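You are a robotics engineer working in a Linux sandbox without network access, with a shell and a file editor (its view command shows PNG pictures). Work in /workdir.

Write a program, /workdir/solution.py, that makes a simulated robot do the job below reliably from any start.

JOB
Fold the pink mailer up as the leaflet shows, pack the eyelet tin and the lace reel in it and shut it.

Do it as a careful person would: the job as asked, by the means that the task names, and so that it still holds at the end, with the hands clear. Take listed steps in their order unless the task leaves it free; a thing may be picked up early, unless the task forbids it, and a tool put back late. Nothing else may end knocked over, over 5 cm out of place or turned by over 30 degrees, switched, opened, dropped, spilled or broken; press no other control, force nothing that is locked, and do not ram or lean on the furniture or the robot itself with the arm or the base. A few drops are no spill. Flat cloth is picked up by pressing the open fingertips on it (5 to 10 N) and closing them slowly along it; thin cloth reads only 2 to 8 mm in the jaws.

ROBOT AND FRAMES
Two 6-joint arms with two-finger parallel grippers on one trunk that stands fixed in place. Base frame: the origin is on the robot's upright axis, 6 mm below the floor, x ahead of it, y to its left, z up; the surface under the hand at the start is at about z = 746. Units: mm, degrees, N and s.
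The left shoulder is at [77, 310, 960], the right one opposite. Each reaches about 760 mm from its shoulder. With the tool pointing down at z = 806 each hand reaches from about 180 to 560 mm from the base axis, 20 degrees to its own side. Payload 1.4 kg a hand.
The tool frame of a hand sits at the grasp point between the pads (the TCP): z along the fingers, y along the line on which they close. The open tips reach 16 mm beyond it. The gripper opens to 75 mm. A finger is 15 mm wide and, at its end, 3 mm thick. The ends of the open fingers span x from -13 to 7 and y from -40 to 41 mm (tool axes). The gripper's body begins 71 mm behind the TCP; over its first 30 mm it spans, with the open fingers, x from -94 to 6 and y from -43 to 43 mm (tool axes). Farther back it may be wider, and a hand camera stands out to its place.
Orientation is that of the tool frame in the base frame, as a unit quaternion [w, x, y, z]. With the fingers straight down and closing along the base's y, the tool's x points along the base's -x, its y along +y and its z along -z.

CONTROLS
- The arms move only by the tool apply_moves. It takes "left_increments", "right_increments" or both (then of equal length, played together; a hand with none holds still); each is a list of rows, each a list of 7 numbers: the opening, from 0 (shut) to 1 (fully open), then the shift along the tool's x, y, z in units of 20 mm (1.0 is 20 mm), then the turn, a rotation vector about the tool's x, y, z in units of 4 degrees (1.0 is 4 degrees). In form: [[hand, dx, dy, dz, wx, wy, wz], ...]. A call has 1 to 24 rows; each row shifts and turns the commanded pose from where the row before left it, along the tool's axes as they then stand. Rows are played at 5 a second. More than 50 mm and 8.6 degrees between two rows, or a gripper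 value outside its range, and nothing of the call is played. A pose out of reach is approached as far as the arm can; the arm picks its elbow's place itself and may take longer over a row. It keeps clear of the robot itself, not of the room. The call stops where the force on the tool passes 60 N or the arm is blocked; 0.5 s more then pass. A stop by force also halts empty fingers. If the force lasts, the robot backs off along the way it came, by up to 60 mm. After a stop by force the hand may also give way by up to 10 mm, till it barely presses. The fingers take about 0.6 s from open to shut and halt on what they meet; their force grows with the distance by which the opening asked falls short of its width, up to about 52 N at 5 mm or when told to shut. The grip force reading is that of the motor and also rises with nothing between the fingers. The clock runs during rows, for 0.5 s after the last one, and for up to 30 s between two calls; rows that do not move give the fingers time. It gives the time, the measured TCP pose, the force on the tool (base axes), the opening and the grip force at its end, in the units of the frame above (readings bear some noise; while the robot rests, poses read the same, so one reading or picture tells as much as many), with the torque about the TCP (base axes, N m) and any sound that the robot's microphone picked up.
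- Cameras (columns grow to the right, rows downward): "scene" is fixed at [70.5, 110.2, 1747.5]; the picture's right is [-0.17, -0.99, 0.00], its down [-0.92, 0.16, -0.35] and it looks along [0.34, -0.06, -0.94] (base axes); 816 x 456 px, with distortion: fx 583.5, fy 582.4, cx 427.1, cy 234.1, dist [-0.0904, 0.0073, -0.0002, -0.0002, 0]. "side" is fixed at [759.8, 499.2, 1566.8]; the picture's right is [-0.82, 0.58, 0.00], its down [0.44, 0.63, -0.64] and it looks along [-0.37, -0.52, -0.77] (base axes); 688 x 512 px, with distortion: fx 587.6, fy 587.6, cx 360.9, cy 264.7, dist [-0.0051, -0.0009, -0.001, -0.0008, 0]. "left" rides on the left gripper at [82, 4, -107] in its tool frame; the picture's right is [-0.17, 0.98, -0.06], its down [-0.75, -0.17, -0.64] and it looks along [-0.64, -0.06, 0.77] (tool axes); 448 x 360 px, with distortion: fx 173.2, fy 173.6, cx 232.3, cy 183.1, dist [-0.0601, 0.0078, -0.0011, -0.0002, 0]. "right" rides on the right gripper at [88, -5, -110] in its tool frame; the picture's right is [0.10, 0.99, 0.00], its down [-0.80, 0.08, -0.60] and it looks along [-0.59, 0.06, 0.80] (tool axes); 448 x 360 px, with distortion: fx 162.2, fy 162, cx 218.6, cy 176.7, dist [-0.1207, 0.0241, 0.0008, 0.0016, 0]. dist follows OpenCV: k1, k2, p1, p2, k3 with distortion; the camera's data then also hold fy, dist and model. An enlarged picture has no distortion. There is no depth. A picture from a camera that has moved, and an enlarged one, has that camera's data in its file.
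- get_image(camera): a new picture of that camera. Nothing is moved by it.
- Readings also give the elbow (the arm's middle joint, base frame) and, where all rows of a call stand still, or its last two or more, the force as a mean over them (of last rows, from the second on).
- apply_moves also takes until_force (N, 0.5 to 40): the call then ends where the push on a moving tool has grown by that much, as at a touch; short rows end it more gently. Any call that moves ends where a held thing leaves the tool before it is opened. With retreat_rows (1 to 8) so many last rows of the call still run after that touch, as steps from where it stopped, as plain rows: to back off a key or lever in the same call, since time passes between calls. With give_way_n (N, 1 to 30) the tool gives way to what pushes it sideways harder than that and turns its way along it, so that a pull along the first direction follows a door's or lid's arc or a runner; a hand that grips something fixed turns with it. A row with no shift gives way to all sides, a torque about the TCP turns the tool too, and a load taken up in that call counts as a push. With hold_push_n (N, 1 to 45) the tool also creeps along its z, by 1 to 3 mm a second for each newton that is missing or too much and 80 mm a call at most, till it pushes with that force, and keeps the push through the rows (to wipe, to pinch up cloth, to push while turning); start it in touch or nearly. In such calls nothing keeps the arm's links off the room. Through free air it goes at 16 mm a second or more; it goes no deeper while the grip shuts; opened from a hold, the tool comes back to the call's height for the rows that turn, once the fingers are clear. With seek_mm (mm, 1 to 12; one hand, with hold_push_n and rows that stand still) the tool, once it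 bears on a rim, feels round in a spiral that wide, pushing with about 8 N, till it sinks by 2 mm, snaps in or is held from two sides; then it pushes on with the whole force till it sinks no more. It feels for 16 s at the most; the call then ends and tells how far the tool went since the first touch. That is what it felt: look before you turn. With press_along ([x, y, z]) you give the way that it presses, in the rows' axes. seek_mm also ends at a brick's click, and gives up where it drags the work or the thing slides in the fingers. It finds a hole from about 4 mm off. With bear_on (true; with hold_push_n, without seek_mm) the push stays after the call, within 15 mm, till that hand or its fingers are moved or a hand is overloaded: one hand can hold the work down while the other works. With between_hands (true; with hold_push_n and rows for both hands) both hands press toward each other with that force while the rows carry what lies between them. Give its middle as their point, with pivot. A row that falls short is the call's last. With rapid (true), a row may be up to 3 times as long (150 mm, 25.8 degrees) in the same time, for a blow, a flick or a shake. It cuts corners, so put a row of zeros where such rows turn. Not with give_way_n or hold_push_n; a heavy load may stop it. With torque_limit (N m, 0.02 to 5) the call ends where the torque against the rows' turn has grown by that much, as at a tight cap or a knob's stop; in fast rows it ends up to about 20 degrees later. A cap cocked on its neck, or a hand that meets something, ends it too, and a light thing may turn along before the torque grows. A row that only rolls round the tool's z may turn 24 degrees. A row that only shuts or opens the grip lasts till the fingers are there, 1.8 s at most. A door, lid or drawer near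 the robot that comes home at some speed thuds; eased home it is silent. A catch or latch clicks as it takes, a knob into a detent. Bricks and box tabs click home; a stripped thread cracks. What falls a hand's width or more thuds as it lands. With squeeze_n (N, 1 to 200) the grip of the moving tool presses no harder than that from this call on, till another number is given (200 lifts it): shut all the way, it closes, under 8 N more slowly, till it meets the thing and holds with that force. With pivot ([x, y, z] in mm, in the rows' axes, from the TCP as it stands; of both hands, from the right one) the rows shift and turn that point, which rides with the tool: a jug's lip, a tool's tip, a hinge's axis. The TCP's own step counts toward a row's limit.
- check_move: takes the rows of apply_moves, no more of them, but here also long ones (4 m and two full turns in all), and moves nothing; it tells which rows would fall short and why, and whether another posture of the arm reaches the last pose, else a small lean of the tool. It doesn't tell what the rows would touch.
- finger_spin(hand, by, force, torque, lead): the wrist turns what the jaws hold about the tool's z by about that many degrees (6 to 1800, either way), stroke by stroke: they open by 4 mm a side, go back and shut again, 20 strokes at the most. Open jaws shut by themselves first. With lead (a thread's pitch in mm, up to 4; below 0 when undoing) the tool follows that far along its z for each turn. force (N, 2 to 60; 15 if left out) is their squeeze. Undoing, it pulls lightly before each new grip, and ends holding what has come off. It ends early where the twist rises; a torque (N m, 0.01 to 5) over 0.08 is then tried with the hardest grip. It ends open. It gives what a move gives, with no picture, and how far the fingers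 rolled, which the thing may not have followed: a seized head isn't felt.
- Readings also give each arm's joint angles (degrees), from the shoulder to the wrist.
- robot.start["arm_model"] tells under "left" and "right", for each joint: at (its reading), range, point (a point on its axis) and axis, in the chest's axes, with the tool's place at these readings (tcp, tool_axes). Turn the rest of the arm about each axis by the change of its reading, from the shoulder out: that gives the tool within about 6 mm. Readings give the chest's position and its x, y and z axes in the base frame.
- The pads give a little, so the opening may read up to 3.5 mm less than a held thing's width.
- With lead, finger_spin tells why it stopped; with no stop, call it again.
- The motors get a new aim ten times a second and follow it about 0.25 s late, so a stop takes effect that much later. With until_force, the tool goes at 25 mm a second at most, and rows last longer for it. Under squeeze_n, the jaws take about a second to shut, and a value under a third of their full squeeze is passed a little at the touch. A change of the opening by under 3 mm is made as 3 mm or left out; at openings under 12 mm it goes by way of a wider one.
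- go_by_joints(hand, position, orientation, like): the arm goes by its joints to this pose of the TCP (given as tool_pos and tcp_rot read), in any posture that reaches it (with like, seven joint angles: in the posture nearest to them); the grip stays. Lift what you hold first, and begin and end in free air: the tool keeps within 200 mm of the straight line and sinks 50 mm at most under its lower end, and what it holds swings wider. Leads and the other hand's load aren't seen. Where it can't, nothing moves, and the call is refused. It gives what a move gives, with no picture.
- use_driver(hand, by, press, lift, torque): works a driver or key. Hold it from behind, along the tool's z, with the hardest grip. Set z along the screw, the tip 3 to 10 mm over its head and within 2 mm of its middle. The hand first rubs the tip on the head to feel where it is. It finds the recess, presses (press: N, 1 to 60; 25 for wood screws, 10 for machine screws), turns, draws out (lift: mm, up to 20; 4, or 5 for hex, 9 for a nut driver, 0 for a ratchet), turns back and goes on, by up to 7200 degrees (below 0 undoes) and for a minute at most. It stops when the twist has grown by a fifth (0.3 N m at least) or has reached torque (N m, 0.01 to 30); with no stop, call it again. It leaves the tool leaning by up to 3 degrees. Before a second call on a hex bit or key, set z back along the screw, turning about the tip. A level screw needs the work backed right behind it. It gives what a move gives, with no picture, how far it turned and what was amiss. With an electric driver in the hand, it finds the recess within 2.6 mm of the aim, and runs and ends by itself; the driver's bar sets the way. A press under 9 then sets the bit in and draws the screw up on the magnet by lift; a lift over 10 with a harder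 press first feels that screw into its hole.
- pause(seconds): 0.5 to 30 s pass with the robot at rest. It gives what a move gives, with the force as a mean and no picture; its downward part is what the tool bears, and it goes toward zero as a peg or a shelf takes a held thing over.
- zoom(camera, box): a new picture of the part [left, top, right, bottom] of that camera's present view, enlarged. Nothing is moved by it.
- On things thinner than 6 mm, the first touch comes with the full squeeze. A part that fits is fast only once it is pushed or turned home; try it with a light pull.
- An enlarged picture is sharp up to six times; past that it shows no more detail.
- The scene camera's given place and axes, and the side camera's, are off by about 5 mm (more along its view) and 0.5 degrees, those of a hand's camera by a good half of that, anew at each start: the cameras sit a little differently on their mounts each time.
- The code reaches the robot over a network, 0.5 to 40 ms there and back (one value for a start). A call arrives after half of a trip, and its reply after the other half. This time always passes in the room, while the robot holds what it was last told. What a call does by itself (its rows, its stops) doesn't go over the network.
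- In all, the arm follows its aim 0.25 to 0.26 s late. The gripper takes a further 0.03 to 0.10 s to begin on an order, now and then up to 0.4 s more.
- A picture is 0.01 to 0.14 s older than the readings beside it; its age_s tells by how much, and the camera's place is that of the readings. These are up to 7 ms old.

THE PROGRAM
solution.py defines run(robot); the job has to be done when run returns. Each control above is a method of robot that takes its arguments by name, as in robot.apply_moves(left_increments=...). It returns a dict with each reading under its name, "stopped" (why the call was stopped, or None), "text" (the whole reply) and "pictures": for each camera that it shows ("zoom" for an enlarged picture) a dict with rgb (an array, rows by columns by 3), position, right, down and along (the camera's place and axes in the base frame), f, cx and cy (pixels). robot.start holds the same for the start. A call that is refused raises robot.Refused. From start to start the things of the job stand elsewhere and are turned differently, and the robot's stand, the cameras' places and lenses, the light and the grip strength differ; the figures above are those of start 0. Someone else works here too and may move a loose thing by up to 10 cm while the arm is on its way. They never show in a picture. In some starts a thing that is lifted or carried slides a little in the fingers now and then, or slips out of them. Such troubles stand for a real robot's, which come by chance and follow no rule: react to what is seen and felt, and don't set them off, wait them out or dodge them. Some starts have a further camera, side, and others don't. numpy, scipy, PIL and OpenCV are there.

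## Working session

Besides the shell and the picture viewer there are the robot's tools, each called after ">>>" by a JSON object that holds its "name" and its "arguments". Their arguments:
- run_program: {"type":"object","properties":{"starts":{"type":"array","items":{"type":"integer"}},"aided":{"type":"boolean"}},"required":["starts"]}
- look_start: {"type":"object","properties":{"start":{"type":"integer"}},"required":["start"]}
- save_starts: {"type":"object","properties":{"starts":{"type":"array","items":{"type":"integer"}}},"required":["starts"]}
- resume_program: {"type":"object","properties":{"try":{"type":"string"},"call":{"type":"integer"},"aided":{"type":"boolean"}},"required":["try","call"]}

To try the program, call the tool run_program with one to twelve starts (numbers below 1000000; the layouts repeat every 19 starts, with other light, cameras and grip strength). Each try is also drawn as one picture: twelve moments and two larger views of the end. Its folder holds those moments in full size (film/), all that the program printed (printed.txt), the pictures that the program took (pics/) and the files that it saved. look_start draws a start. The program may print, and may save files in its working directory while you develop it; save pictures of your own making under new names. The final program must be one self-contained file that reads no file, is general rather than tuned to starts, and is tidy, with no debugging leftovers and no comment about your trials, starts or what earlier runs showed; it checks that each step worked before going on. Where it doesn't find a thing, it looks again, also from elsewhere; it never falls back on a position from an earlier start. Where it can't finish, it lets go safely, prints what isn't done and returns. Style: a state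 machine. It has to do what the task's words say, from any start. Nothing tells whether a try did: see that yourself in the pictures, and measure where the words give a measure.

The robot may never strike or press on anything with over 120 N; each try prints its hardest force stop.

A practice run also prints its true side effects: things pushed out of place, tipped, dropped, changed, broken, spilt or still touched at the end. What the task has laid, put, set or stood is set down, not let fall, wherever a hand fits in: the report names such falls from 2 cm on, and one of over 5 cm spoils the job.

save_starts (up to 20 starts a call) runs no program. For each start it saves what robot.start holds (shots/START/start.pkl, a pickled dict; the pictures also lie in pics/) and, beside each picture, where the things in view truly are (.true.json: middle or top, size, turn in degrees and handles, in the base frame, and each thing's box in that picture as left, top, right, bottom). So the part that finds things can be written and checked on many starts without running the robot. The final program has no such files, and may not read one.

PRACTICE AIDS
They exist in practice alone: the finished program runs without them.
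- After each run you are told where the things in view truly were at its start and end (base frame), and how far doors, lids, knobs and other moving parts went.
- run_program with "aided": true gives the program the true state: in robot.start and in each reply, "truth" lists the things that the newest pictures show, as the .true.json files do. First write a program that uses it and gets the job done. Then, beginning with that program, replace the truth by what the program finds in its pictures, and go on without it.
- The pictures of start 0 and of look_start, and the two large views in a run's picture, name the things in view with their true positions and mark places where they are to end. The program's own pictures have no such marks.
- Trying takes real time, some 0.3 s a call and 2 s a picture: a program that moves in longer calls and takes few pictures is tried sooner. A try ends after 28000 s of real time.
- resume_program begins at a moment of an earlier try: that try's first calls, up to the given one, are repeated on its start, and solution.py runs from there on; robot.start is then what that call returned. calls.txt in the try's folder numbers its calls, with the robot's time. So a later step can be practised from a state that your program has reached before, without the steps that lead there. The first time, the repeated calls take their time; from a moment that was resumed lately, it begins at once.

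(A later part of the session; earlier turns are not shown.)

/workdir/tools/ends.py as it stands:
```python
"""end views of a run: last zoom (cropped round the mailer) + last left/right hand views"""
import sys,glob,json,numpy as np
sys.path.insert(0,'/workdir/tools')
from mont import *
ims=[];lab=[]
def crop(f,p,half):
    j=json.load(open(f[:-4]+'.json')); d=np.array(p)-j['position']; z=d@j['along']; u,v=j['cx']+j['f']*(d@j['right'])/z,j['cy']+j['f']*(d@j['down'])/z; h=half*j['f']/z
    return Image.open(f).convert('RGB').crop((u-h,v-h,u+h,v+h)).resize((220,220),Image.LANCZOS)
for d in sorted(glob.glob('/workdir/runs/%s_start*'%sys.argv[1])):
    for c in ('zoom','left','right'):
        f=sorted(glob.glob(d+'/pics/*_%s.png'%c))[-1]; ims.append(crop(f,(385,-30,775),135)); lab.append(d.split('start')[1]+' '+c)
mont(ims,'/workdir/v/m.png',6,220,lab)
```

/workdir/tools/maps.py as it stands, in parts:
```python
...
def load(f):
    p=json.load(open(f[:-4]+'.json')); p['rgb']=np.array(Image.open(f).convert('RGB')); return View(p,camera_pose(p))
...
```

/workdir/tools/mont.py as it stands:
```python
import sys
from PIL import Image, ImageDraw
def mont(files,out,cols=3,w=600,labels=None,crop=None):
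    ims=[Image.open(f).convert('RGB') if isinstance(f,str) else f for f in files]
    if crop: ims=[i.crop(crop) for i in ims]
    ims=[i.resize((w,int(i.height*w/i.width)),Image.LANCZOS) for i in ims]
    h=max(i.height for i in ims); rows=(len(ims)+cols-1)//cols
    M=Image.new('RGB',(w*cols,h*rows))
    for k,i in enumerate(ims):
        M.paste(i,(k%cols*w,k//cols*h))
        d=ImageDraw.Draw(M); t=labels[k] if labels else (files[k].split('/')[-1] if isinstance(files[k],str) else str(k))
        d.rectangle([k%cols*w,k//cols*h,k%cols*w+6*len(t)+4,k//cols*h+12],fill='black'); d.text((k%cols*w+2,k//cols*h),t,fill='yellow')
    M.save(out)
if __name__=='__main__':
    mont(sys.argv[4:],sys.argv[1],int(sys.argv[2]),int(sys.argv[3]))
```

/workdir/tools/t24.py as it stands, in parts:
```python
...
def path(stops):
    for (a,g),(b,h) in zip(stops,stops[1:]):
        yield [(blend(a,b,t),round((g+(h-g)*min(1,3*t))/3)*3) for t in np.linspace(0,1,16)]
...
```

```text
truly, at the end (base frame, mm): pink mailer middle [374.0, -29.0, 742.0], turned -92.0 degrees; eyelet tin middle [377.0, -62.0, 752.0], turned 0.0 degrees; pink mailer inside top [378.0, -29.0, 743.0], turned -92.0 degrees; lace reel middle [374.0, -2.0, 753.0], turned 124.0 degrees; yellow baby t-shirt middle [542.0, -305.0, 762.0], its own corners (two of the hem, then the upper outer ends) [[501.0, -395.0, 742.0], [546.0, -370.0, 762.0], [651.0, -362.0, 744.0], [485.0, -223.0, 741.0]], the middle of its top edge [634.0, -314.0, 748.0], 27% lying open; pink mailer right wall top middle [372.0, -104.0, 803.0], turned to 86.9 degrees (shut 90.0, open 0.0); pink mailer left wall top middle [377.0, 46.0, 803.0], turned to 94.7 degrees (shut 90.0, open 0.0); pink mailer left outer wall middle [377.0, 49.0, 773.0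], turned to 89.6 degrees (shut 90.0, open 0.0); pink mailer right outer wall middle [372.0, -108.0, 773.0], turned to 89.5 degrees (shut 90.0, open 0.0); pink mailer right back ear middle [399.0, -105.0, 770.0], turned to 89.4 degrees (shut 90.0, open 0.0); pink mailer left back ear middle [403.0, 45.0, 770.0], turned to 89.7 degrees (shut 90.0, open 0.0); pink mailer right inner wall middle [372.0, -100.0, 774.0], turned to 92.4 degrees (shut 90.0, open 0.0); pink mailer left inner wall middle [376.0, 42.0, 773.0], turned to 84.6 degrees (shut 90.0, open 0.0); pink mailer left lid wing middle [378.0, 36.0, 779.0], turned to 95.4 degrees (shut 90.0, open 0.0); pink mailer left front ear middle [348.0, 47.0, 771.0], turned to 89.7 degrees (shut 90.0, open 0.0); pink mailer right lid wing middle [374.0, -92.0, 779.0], turned to 100.6 degrees (shut 90.0, open 0.0)
truly, parts that move: pink mailer left inner wall turns from 90 (shut) to 0 (open) degrees: -0 at the start, -0 to 108.6 on the way, 84.6 at the end; pink mailer left wall top turns from 90 (shut) to 0 (open) degrees: -0 at the start, -0 to 94.9 on the way, 94.7 at the end; pink mailer left front ear turns from 90 (shut) to 0 (open) degrees: -0 at the start, -11.8 to 172 on the way, 89.7 at the end; pink mailer left outer wall turns from 90 (shut) to 0 (open) degrees: -0 at the start, -0 to 91.5 on the way, 89.6 at the end; pink mailer left back ear turns from 90 (shut) to 0 (open) degrees: 0 at the start, 0 to 172 on the way, 89.7 at the end; pink mailer left lid wing turns from 90 (shut) to 0 (open) degrees: 0 at the start, -1.5 to 167.3 on the way, 95.4 at the end; pink mailer back wall turns from 90 (shut) to 0 (open) degrees: -0 at the start, -0 to 91.3 on the way, 91.2 at the end; pink mailer lid turns from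 90 (shut) to 0 (open) degrees: -0 at the start, -3.6 to 91.5 on the way, 91.5 at the end
The mailer is folded, packed and shut.

start 369: the program ran to its end; ended at 1101 s after 490 calls; force stops 0; side effects: none; picture: runs/164_start369/film.png
truly, at the start (base frame, mm): pink mailer middle [369.0, 134.0, 740.0], turned -69.0 degrees; eyelet tin middle [570.0, 6.0, 746.0], turned -132.0 degrees; pink mailer inside top [373.0, 136.0, 741.0], turned -69.0 degrees; lace reel middle [415.0, 370.0, 747.0], turned 105.0 degrees; pink mailer left wall top middle [319.0, 268.0, 740.0], turned to -0.0 degrees (shut 90.0, open 0.0); yellow baby t-shirt middle [484.0, -269.0, 760.0], its own corners (two of the hem, then the upper outer ends) [[443.0, -360.0, 740.0], [488.0, -335.0, 760.0], [593.0, -325.0, 741.0], [426.0, -188.0, 739.0]], the middle of its top edge [575.0, -278.0, 747.0], 26% lying open; pink mailer left inner wall middle [307.0, 299.0, 740.0], turned to -0.0 degrees (shut 90.0, open 0.0); pink mailer left outer wall middle [331.0, 236.0, 740.0], turned to -0.0 degrees (shut 90.0, open 0.0); pink mailer left front ear middle [262.0, 197.0, 740.0], turned to -0.0 degrees (shut 90.0, open 0.0); pink mailer left back ear middle [408.0, 252.0, 740.0], turned to 0.0 degrees (shut 90.0, open 0.0); pink mailer front wall middle [295.0, 106.0, 740.0], turned to 0.0 degrees (shut 90.0, open 0.0); pink mailer back wall middle [444.0, 162.0, 740.0], turned to -0.0 degrees (shut 90.0, open 0.0); pink mailer left lid wing middle [485.0, 273.0, 740.0], turned to 0.0 degrees (shut 90.0, open 0.0); book page middle [248.0, 481.0, 751.0], turned -77.0 degrees; board rest middle [295.0, 492.0, 743.0], turned -77.0 degrees; book page middle [341.0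, 503.0, 751.0], turned -77.0 degrees
truly, at the end (base frame, mm): pink mailer middle [376.0, -43.0, 740.0], turned -89.0 degrees; lace reel middle [378.0, -73.0, 750.0], turned 91.0 degrees; yellow baby t-shirt middle [484.0, -269.0, 759.0], its own corners (two of the hem, then the upper outer ends) [[443.0, -360.0, 740.0], [488.0, -334.0, 760.0], [593.0, -325.0, 741.0], [427.0, -189.0, 739.0]], the middle of its top edge [575.0, -278.0, 746.0], 26% lying open; pink mailer left wall top middle [375.0, 32.0, 801.0], turned to 94.7 degrees (shut 90.0, open 0.0); pink mailer right wall top middle [378.0, -119.0, 801.0], turned to 87.6 degrees (shut 90.0, open 0.0); pink mailer left outer wall middle [375.0, 35.0, 771.0], turned to 89.6 degrees (shut 90.0, open 0.0); pink mailer left back ear middle [402.0, 32.0, 768.0], turned to 89.9 degrees (shut 90.0, open 0.0); pink mailer right outer wall middle [378.0, -122.0, 771.0], turned to 89.5 degrees (shut 90.0, open 0.0); pink mailer right back ear middle [405.0, -118.0, 768.0], turned to 89.5 degrees (shut 90.0, open 0.0); pink mailer left inner wall middle [375.0, 28.0, 771.0], turned to 84.6 degrees (shut 90.0, open 0.0); pink mailer right inner wall middle [378.0, -115.0, 772.0], turned to 91.7 degrees (shut 90.0, open 0.0); pink mailer left lid wing middle [377.0, 20.0, 777.0], turned to 99.8 degrees (shut 90.0, open 0.0); pink mailer left front ear middle [347.0, 31.0, 769.0], turned to 89.7 degrees (shut 90.0, open 0.0); pink mailer right lid wing middle [379.0, -109.0, 777.0], turned to 94.2 degrees (shut 90.0, open 0.0); pink mailer lid middle [377.0, -43.0, 799.0], turned to 91.5 degrees (shut 90.0, open 0.0); pink mailer back wall middle [425.0, -43.0, 771.0], turned to 91.2 degrees (shut 90.0, open 0.0)
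truly, parts that move: pink mailer left wall top turns from 90 (shut) to 0 (open) degrees: -0 at the start, -0 to 94.9 on the way, 94.7 at the end; pink mailer left inner wall turns from 90 (shut) to 0 (open) degrees: -0 at the start, -0 to 110.4 on the way, 84.6 at the end; pink mailer left outer wall turns from 90 (shut) to 0 (open) degrees: -0 at the start, -0 to 91.2 on the way, 89.6 at the end; pink mailer left front ear turns from 90 (shut) to 0 (open) degrees: -0 at the start, -13.8 to 172 on the way, 89.7 at the end; pink mailer left back ear turns from 90 (shut) to 0 (open) degrees: 0 at the start, 0 to 172 on the way, 89.9 at the end; pink mailer front wall turns from 90 (shut) to 0 (open) degrees: 0 at the start, 0 to 141.5 on the way, 89.2 at the end; pink mailer back wall turns from 90 (shut) to 0 (open) degrees: -0 at the start, -0 to 91.3 on the way, 91.2 at the end; pink mailer left lid wing turns from 90 (shut) to 0 (open) degrees: 0 at the start, -1.5 to 169.6 on the way, 99.8 at the end
The mailer is folded, packed and shut.
```

```bash
cd /workdir && cmp solution.py v/solution_164.py && echo same && python3 tools/ends.py 164; ls runs | grep '^164'; ls runs/164_start369 runs/164_start369/pics | tail -60
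```

```text
same
164_start350
164_start355
164_start359
164_start360
164_start361
164_start362
164_start363
164_start364
164_start365
164_start366
164_start367
164_start369
400_right.json
400_right.png
416_zoom.json
416_zoom.png
417_left.json
417_left.png
418_right.json
418_right.png
426_zoom.json
426_zoom.png
427_left.json
427_left.png
428_right.json
428_right.png
431_left.json
431_left.png
440_zoom.json
440_zoom.png
441_left.json
441_left.png
442_right.json
442_right.png
445_left.json
445_left.png
453_zoom.json
453_zoom.png
454_left.json
454_left.png
455_right.json
455_right.png
473_zoom.json
473_zoom.png
474_left.json
474_left.png
475_right.json
475_right.png
493_zoom.json
493_zoom.png
494_left.json
494_left.png
495_right.json
495_right.png
508_zoom.json
508_zoom.png
509_left.json
509_left.png
510_right.json
510_right.png
516_zoom.json
516_zoom.png
517_left.json
517_left.png
518_right.json
518_right.png
543_zoom.json
543_zoom.png
544_left.json
544_left.png
545_right.json
545_right.png
```

View /workdir/v/m.png

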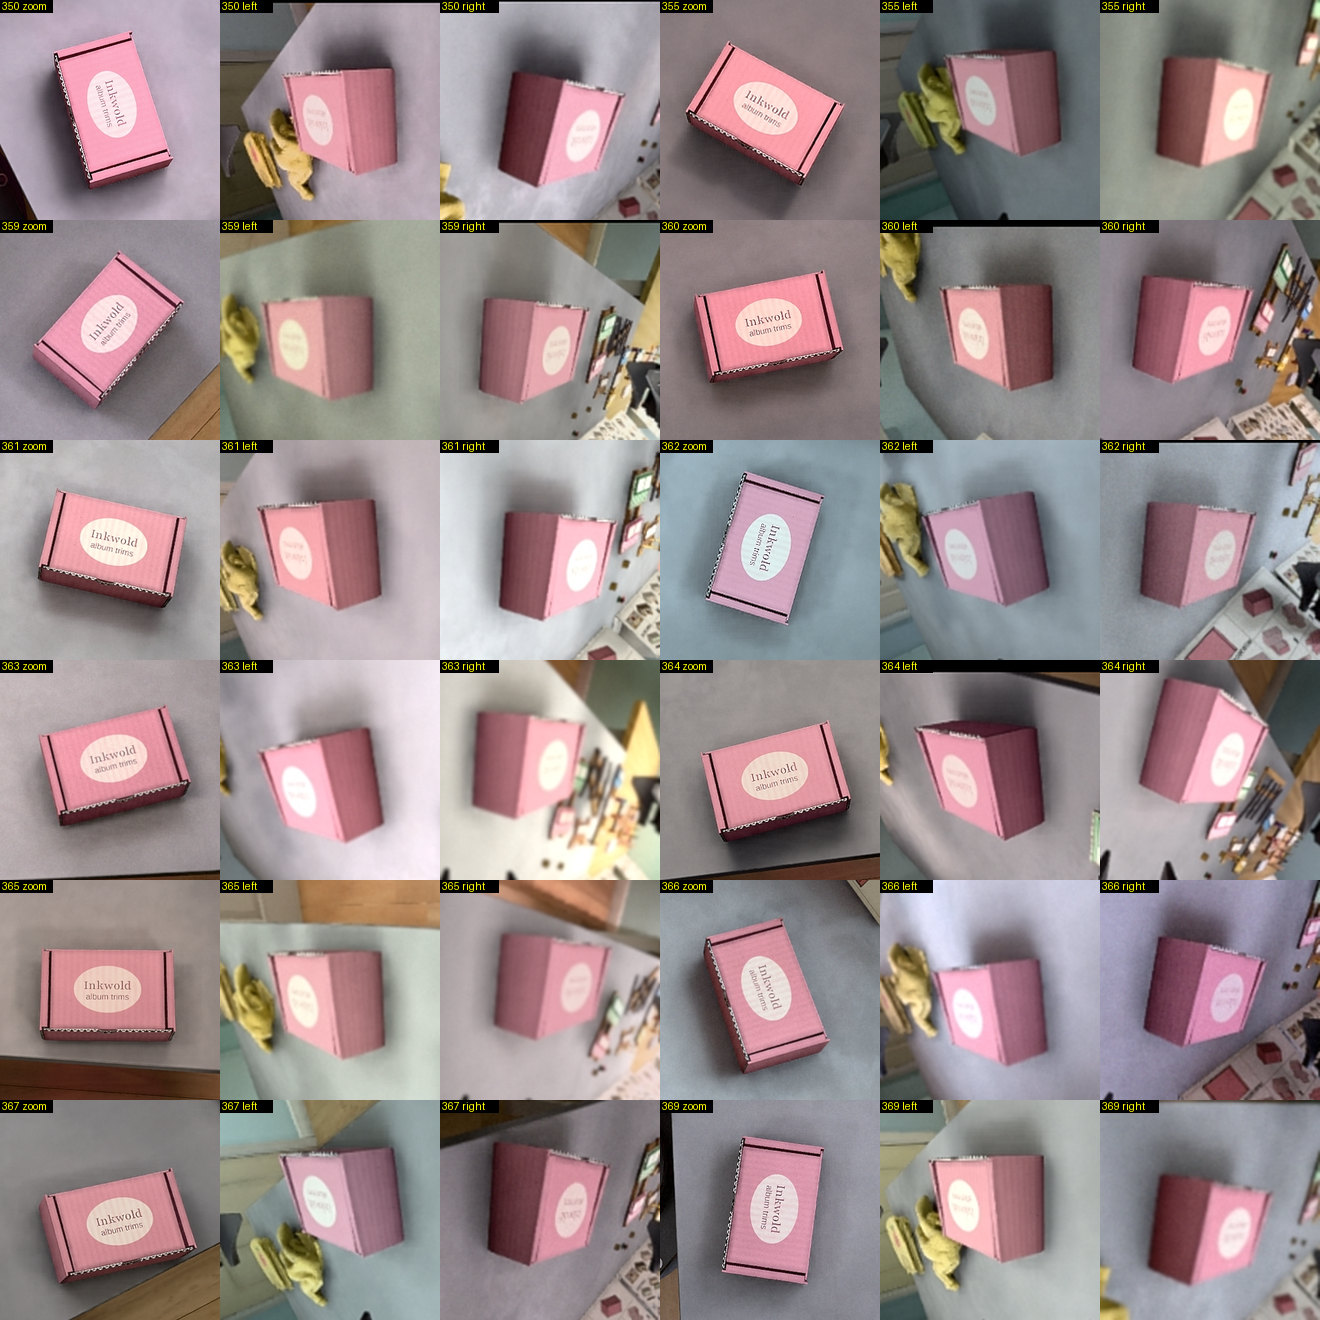

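```bash
cd /workdir && ls runs/164_start369 runs/164_start369/film; cat runs/164_start369/printed.txt; ls runs/164_start369/pics | grep zoom.png; cat tools/zooms.py
```

```text
runs/164_start369:
calls.txt
film
film.png
pics
printed.txt
solution.py

runs/164_start369/film:
00_0s.png
01_33s.png
02_67s.png
03_114s.png
04_165s.png
05_233s.png
06_376s.png
07_527s.png
08_686s.png
09_808s.png
10_954s.png
11_1101s.png
The mailer is folded, packed and shut.
004_zoom.png
032_zoom.png
060_zoom.png
067_zoom.png
080_zoom.png
103_zoom.png
113_zoom.png
118_zoom.png
144_zoom.png
171_zoom.png
173_zoom.png
193_zoom.png
206_zoom.png
219_zoom.png
231_zoom.png
244_zoom.png
252_zoom.png
269_zoom.png
290_zoom.png
311_zoom.png
328_zoom.png
337_zoom.png
344_zoom.png
355_zoom.png
364_zoom.png
371_zoom.png
381_zoom.png
398_zoom.png
416_zoom.png
426_zoom.png
440_zoom.png
453_zoom.png
473_zoom.png
493_zoom.png
508_zoom.png
516_zoom.png
543_zoom.png
"""zooms.py <try> <from> [to] [cam] [half]: crops round the mailer"""
import sys,glob,json,numpy as np
sys.path.insert(0,'/workdir/tools')
from mont import *
a=sys.argv; lo=int(a[2]); hi=int(a[3]) if len(a)>3 else 9999; cam=a[4] if len(a)>4 else 'zoom'; half=float(a[5]) if len(a)>5 else 170
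def crop(f,p,half):
    j=json.load(open(f[:-4]+'.json')); d=np.array(p)-j['position']; z=d@j['along']; u,v=j['cx']+j['f']*(d@j['right'])/z,j['cy']+j['f']*(d@j['down'])/z; h=half*j['f']/z
    return Image.open(f).convert('RGB').crop((u-h,v-h,u+h,v+h)).resize((300,300),Image.LANCZOS)
F=[f for f in sorted(glob.glob('/workdir/runs/%s/pics/*_%s.png'%(a[1],cam))) if lo<=int(f.split('/')[-1][:3])<=hi]
mont([crop(f,(400,-10,775),half) for f in F],'/workdir/v/m.png',5,300,[f.split('/')[-1][:3] for f in F])
```

```bash
cd /workdir && python3 tools/zooms.py 164_start369 328 543
```

```text
(no output)
```

View /workdir/v/m.png

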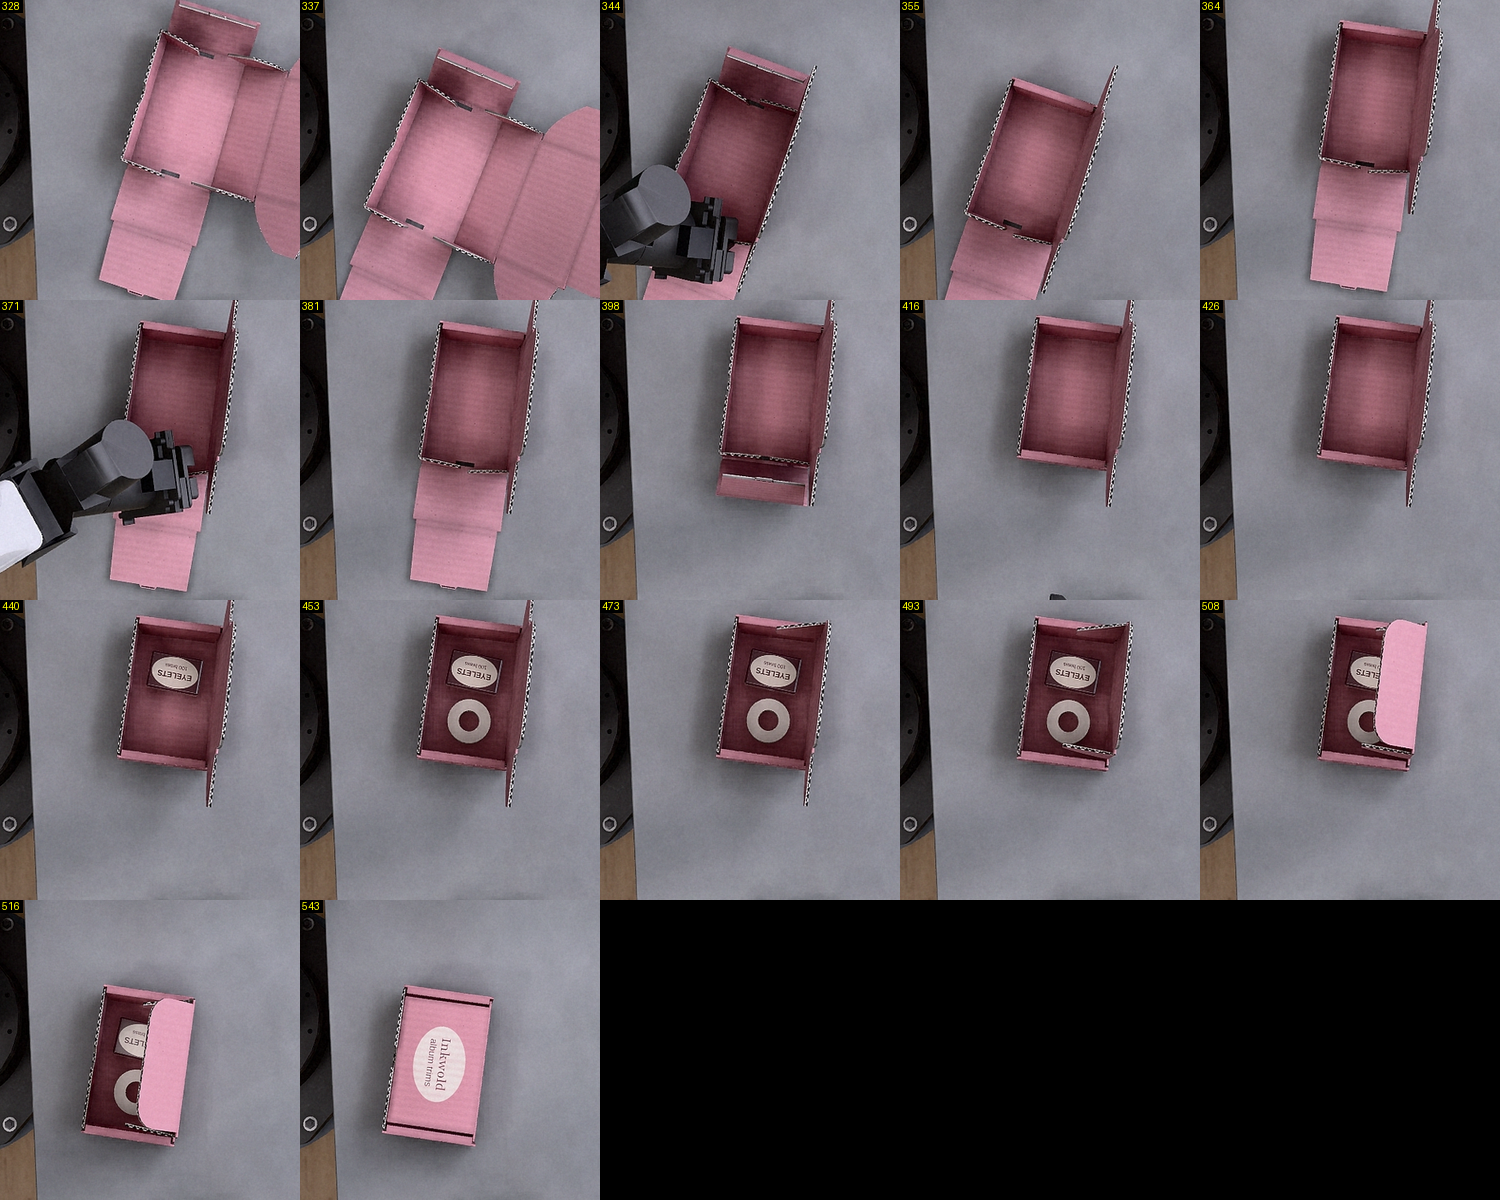

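```bash
cd /workdir && cat > /tmp/packed.py <<'E'
import sys,glob,json,numpy as np
sys.path.insert(0,'/workdir/tools')
from mont import *
def crop(f,p,half):
    j=json.load(open(f[:-4]+'.json')); d=np.array(p)-j['position']; z=d@j['along']; u,v=j['cx']+j['f']*(d@j['right'])/z,j['cy']+j['f']*(d@j['down'])/z; h=half*j['f']/z
    return Image.open(f).convert('RGB').crop((u-h,v-h,u+h,v+h)).resize((330,330),Image.LANCZOS)
I=[];L=[]
for d in sorted(glob.glob('/workdir/runs/164_*')):
    f=sorted(glob.glob(d+'/pics/*_zoom.png'))[-4]
    I.append(crop(f,(390,0,775),190)); L.append(d[-3:]+' '+f.split('/')[-1][:3])
mont(I,'/workdir/v/packed164.png',4,330,L)
E
python3 /tmp/packed.py; for d in runs/164_*; do echo "$d: $(cat $d/printed.txt | tr '\n' '|')"; cmp $d/solution.py solution.py; done; python3 -m py_compile solution.py && wc solution.py; grep -nE 'open\(|truth|imwrite|\.save\(|pickle|np\.load|start ?[0-9]+|DEBUG|TODO' solution.py | head
```

```text
runs/164_start350: pack the eyelet tin: the eyelet tin is not where it lay|The mailer is folded, packed and shut.|
runs/164_start355: The mailer is folded, packed and shut.|
runs/164_start359: The mailer is folded, packed and shut.|
runs/164_start360: The mailer is folded, packed and shut.|
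runs/164_start361: The mailer is folded, packed and shut.|
runs/164_start362: pack the eyelet tin: the eyelet tin is not where it lay|The mailer is folded, packed and shut.|
runs/164_start363: The mailer is folded, packed and shut.|
runs/164_start364: The mailer is folded, packed and shut.|
runs/164_start365: The mailer is folded, packed and shut.|
runs/164_start366: The mailer is folded, packed and shut.|
runs/164_start367: The mailer is folded, packed and shut.|
runs/164_start369: The mailer is folded, packed and shut.|
  2524  14184 114203 solution.py
```

View /workdir/v/packed164.png

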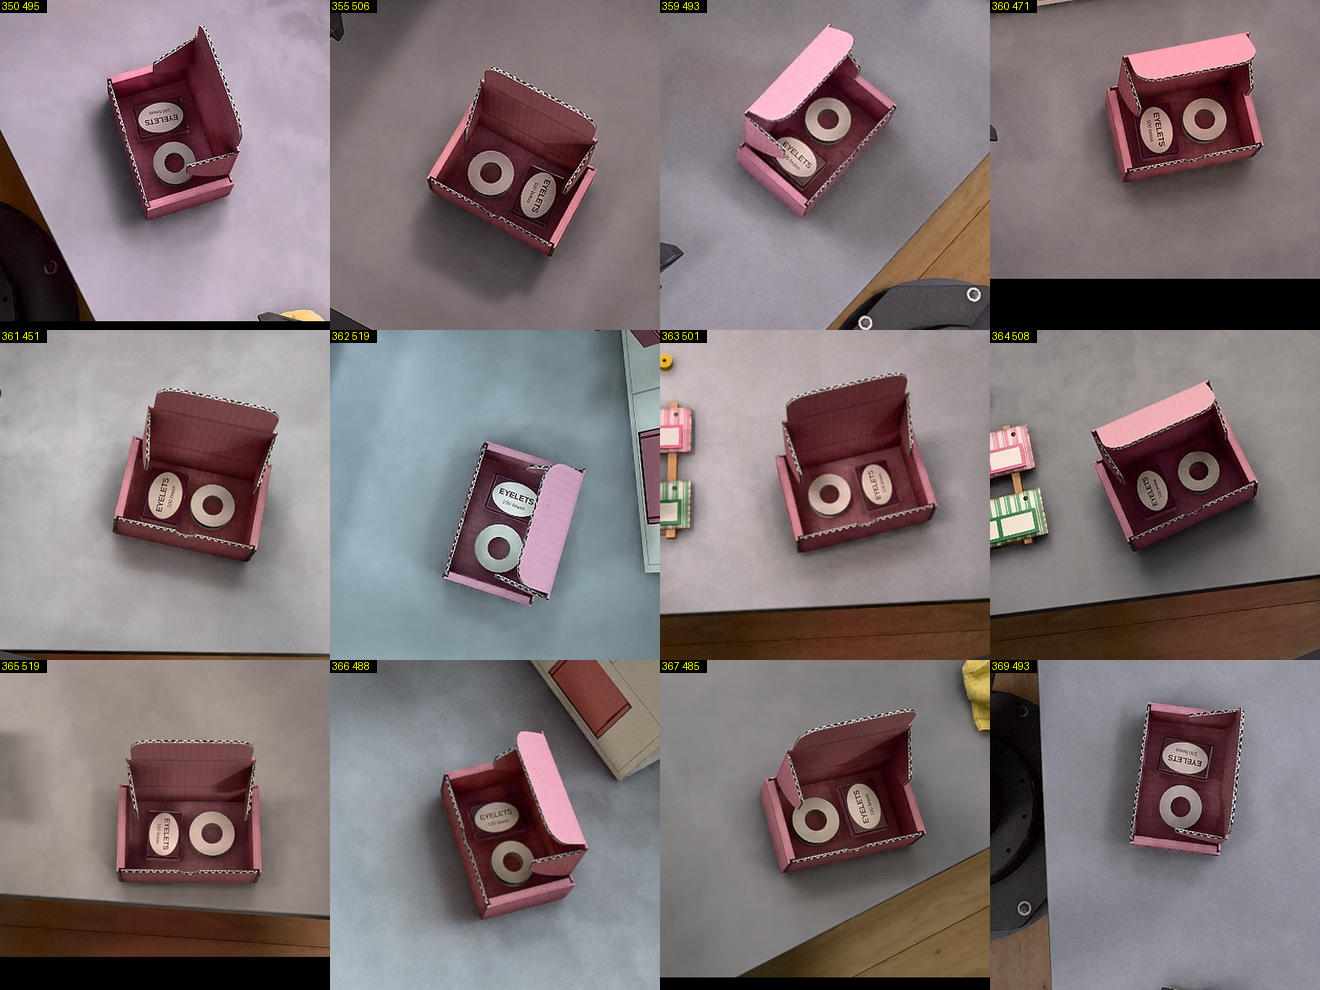

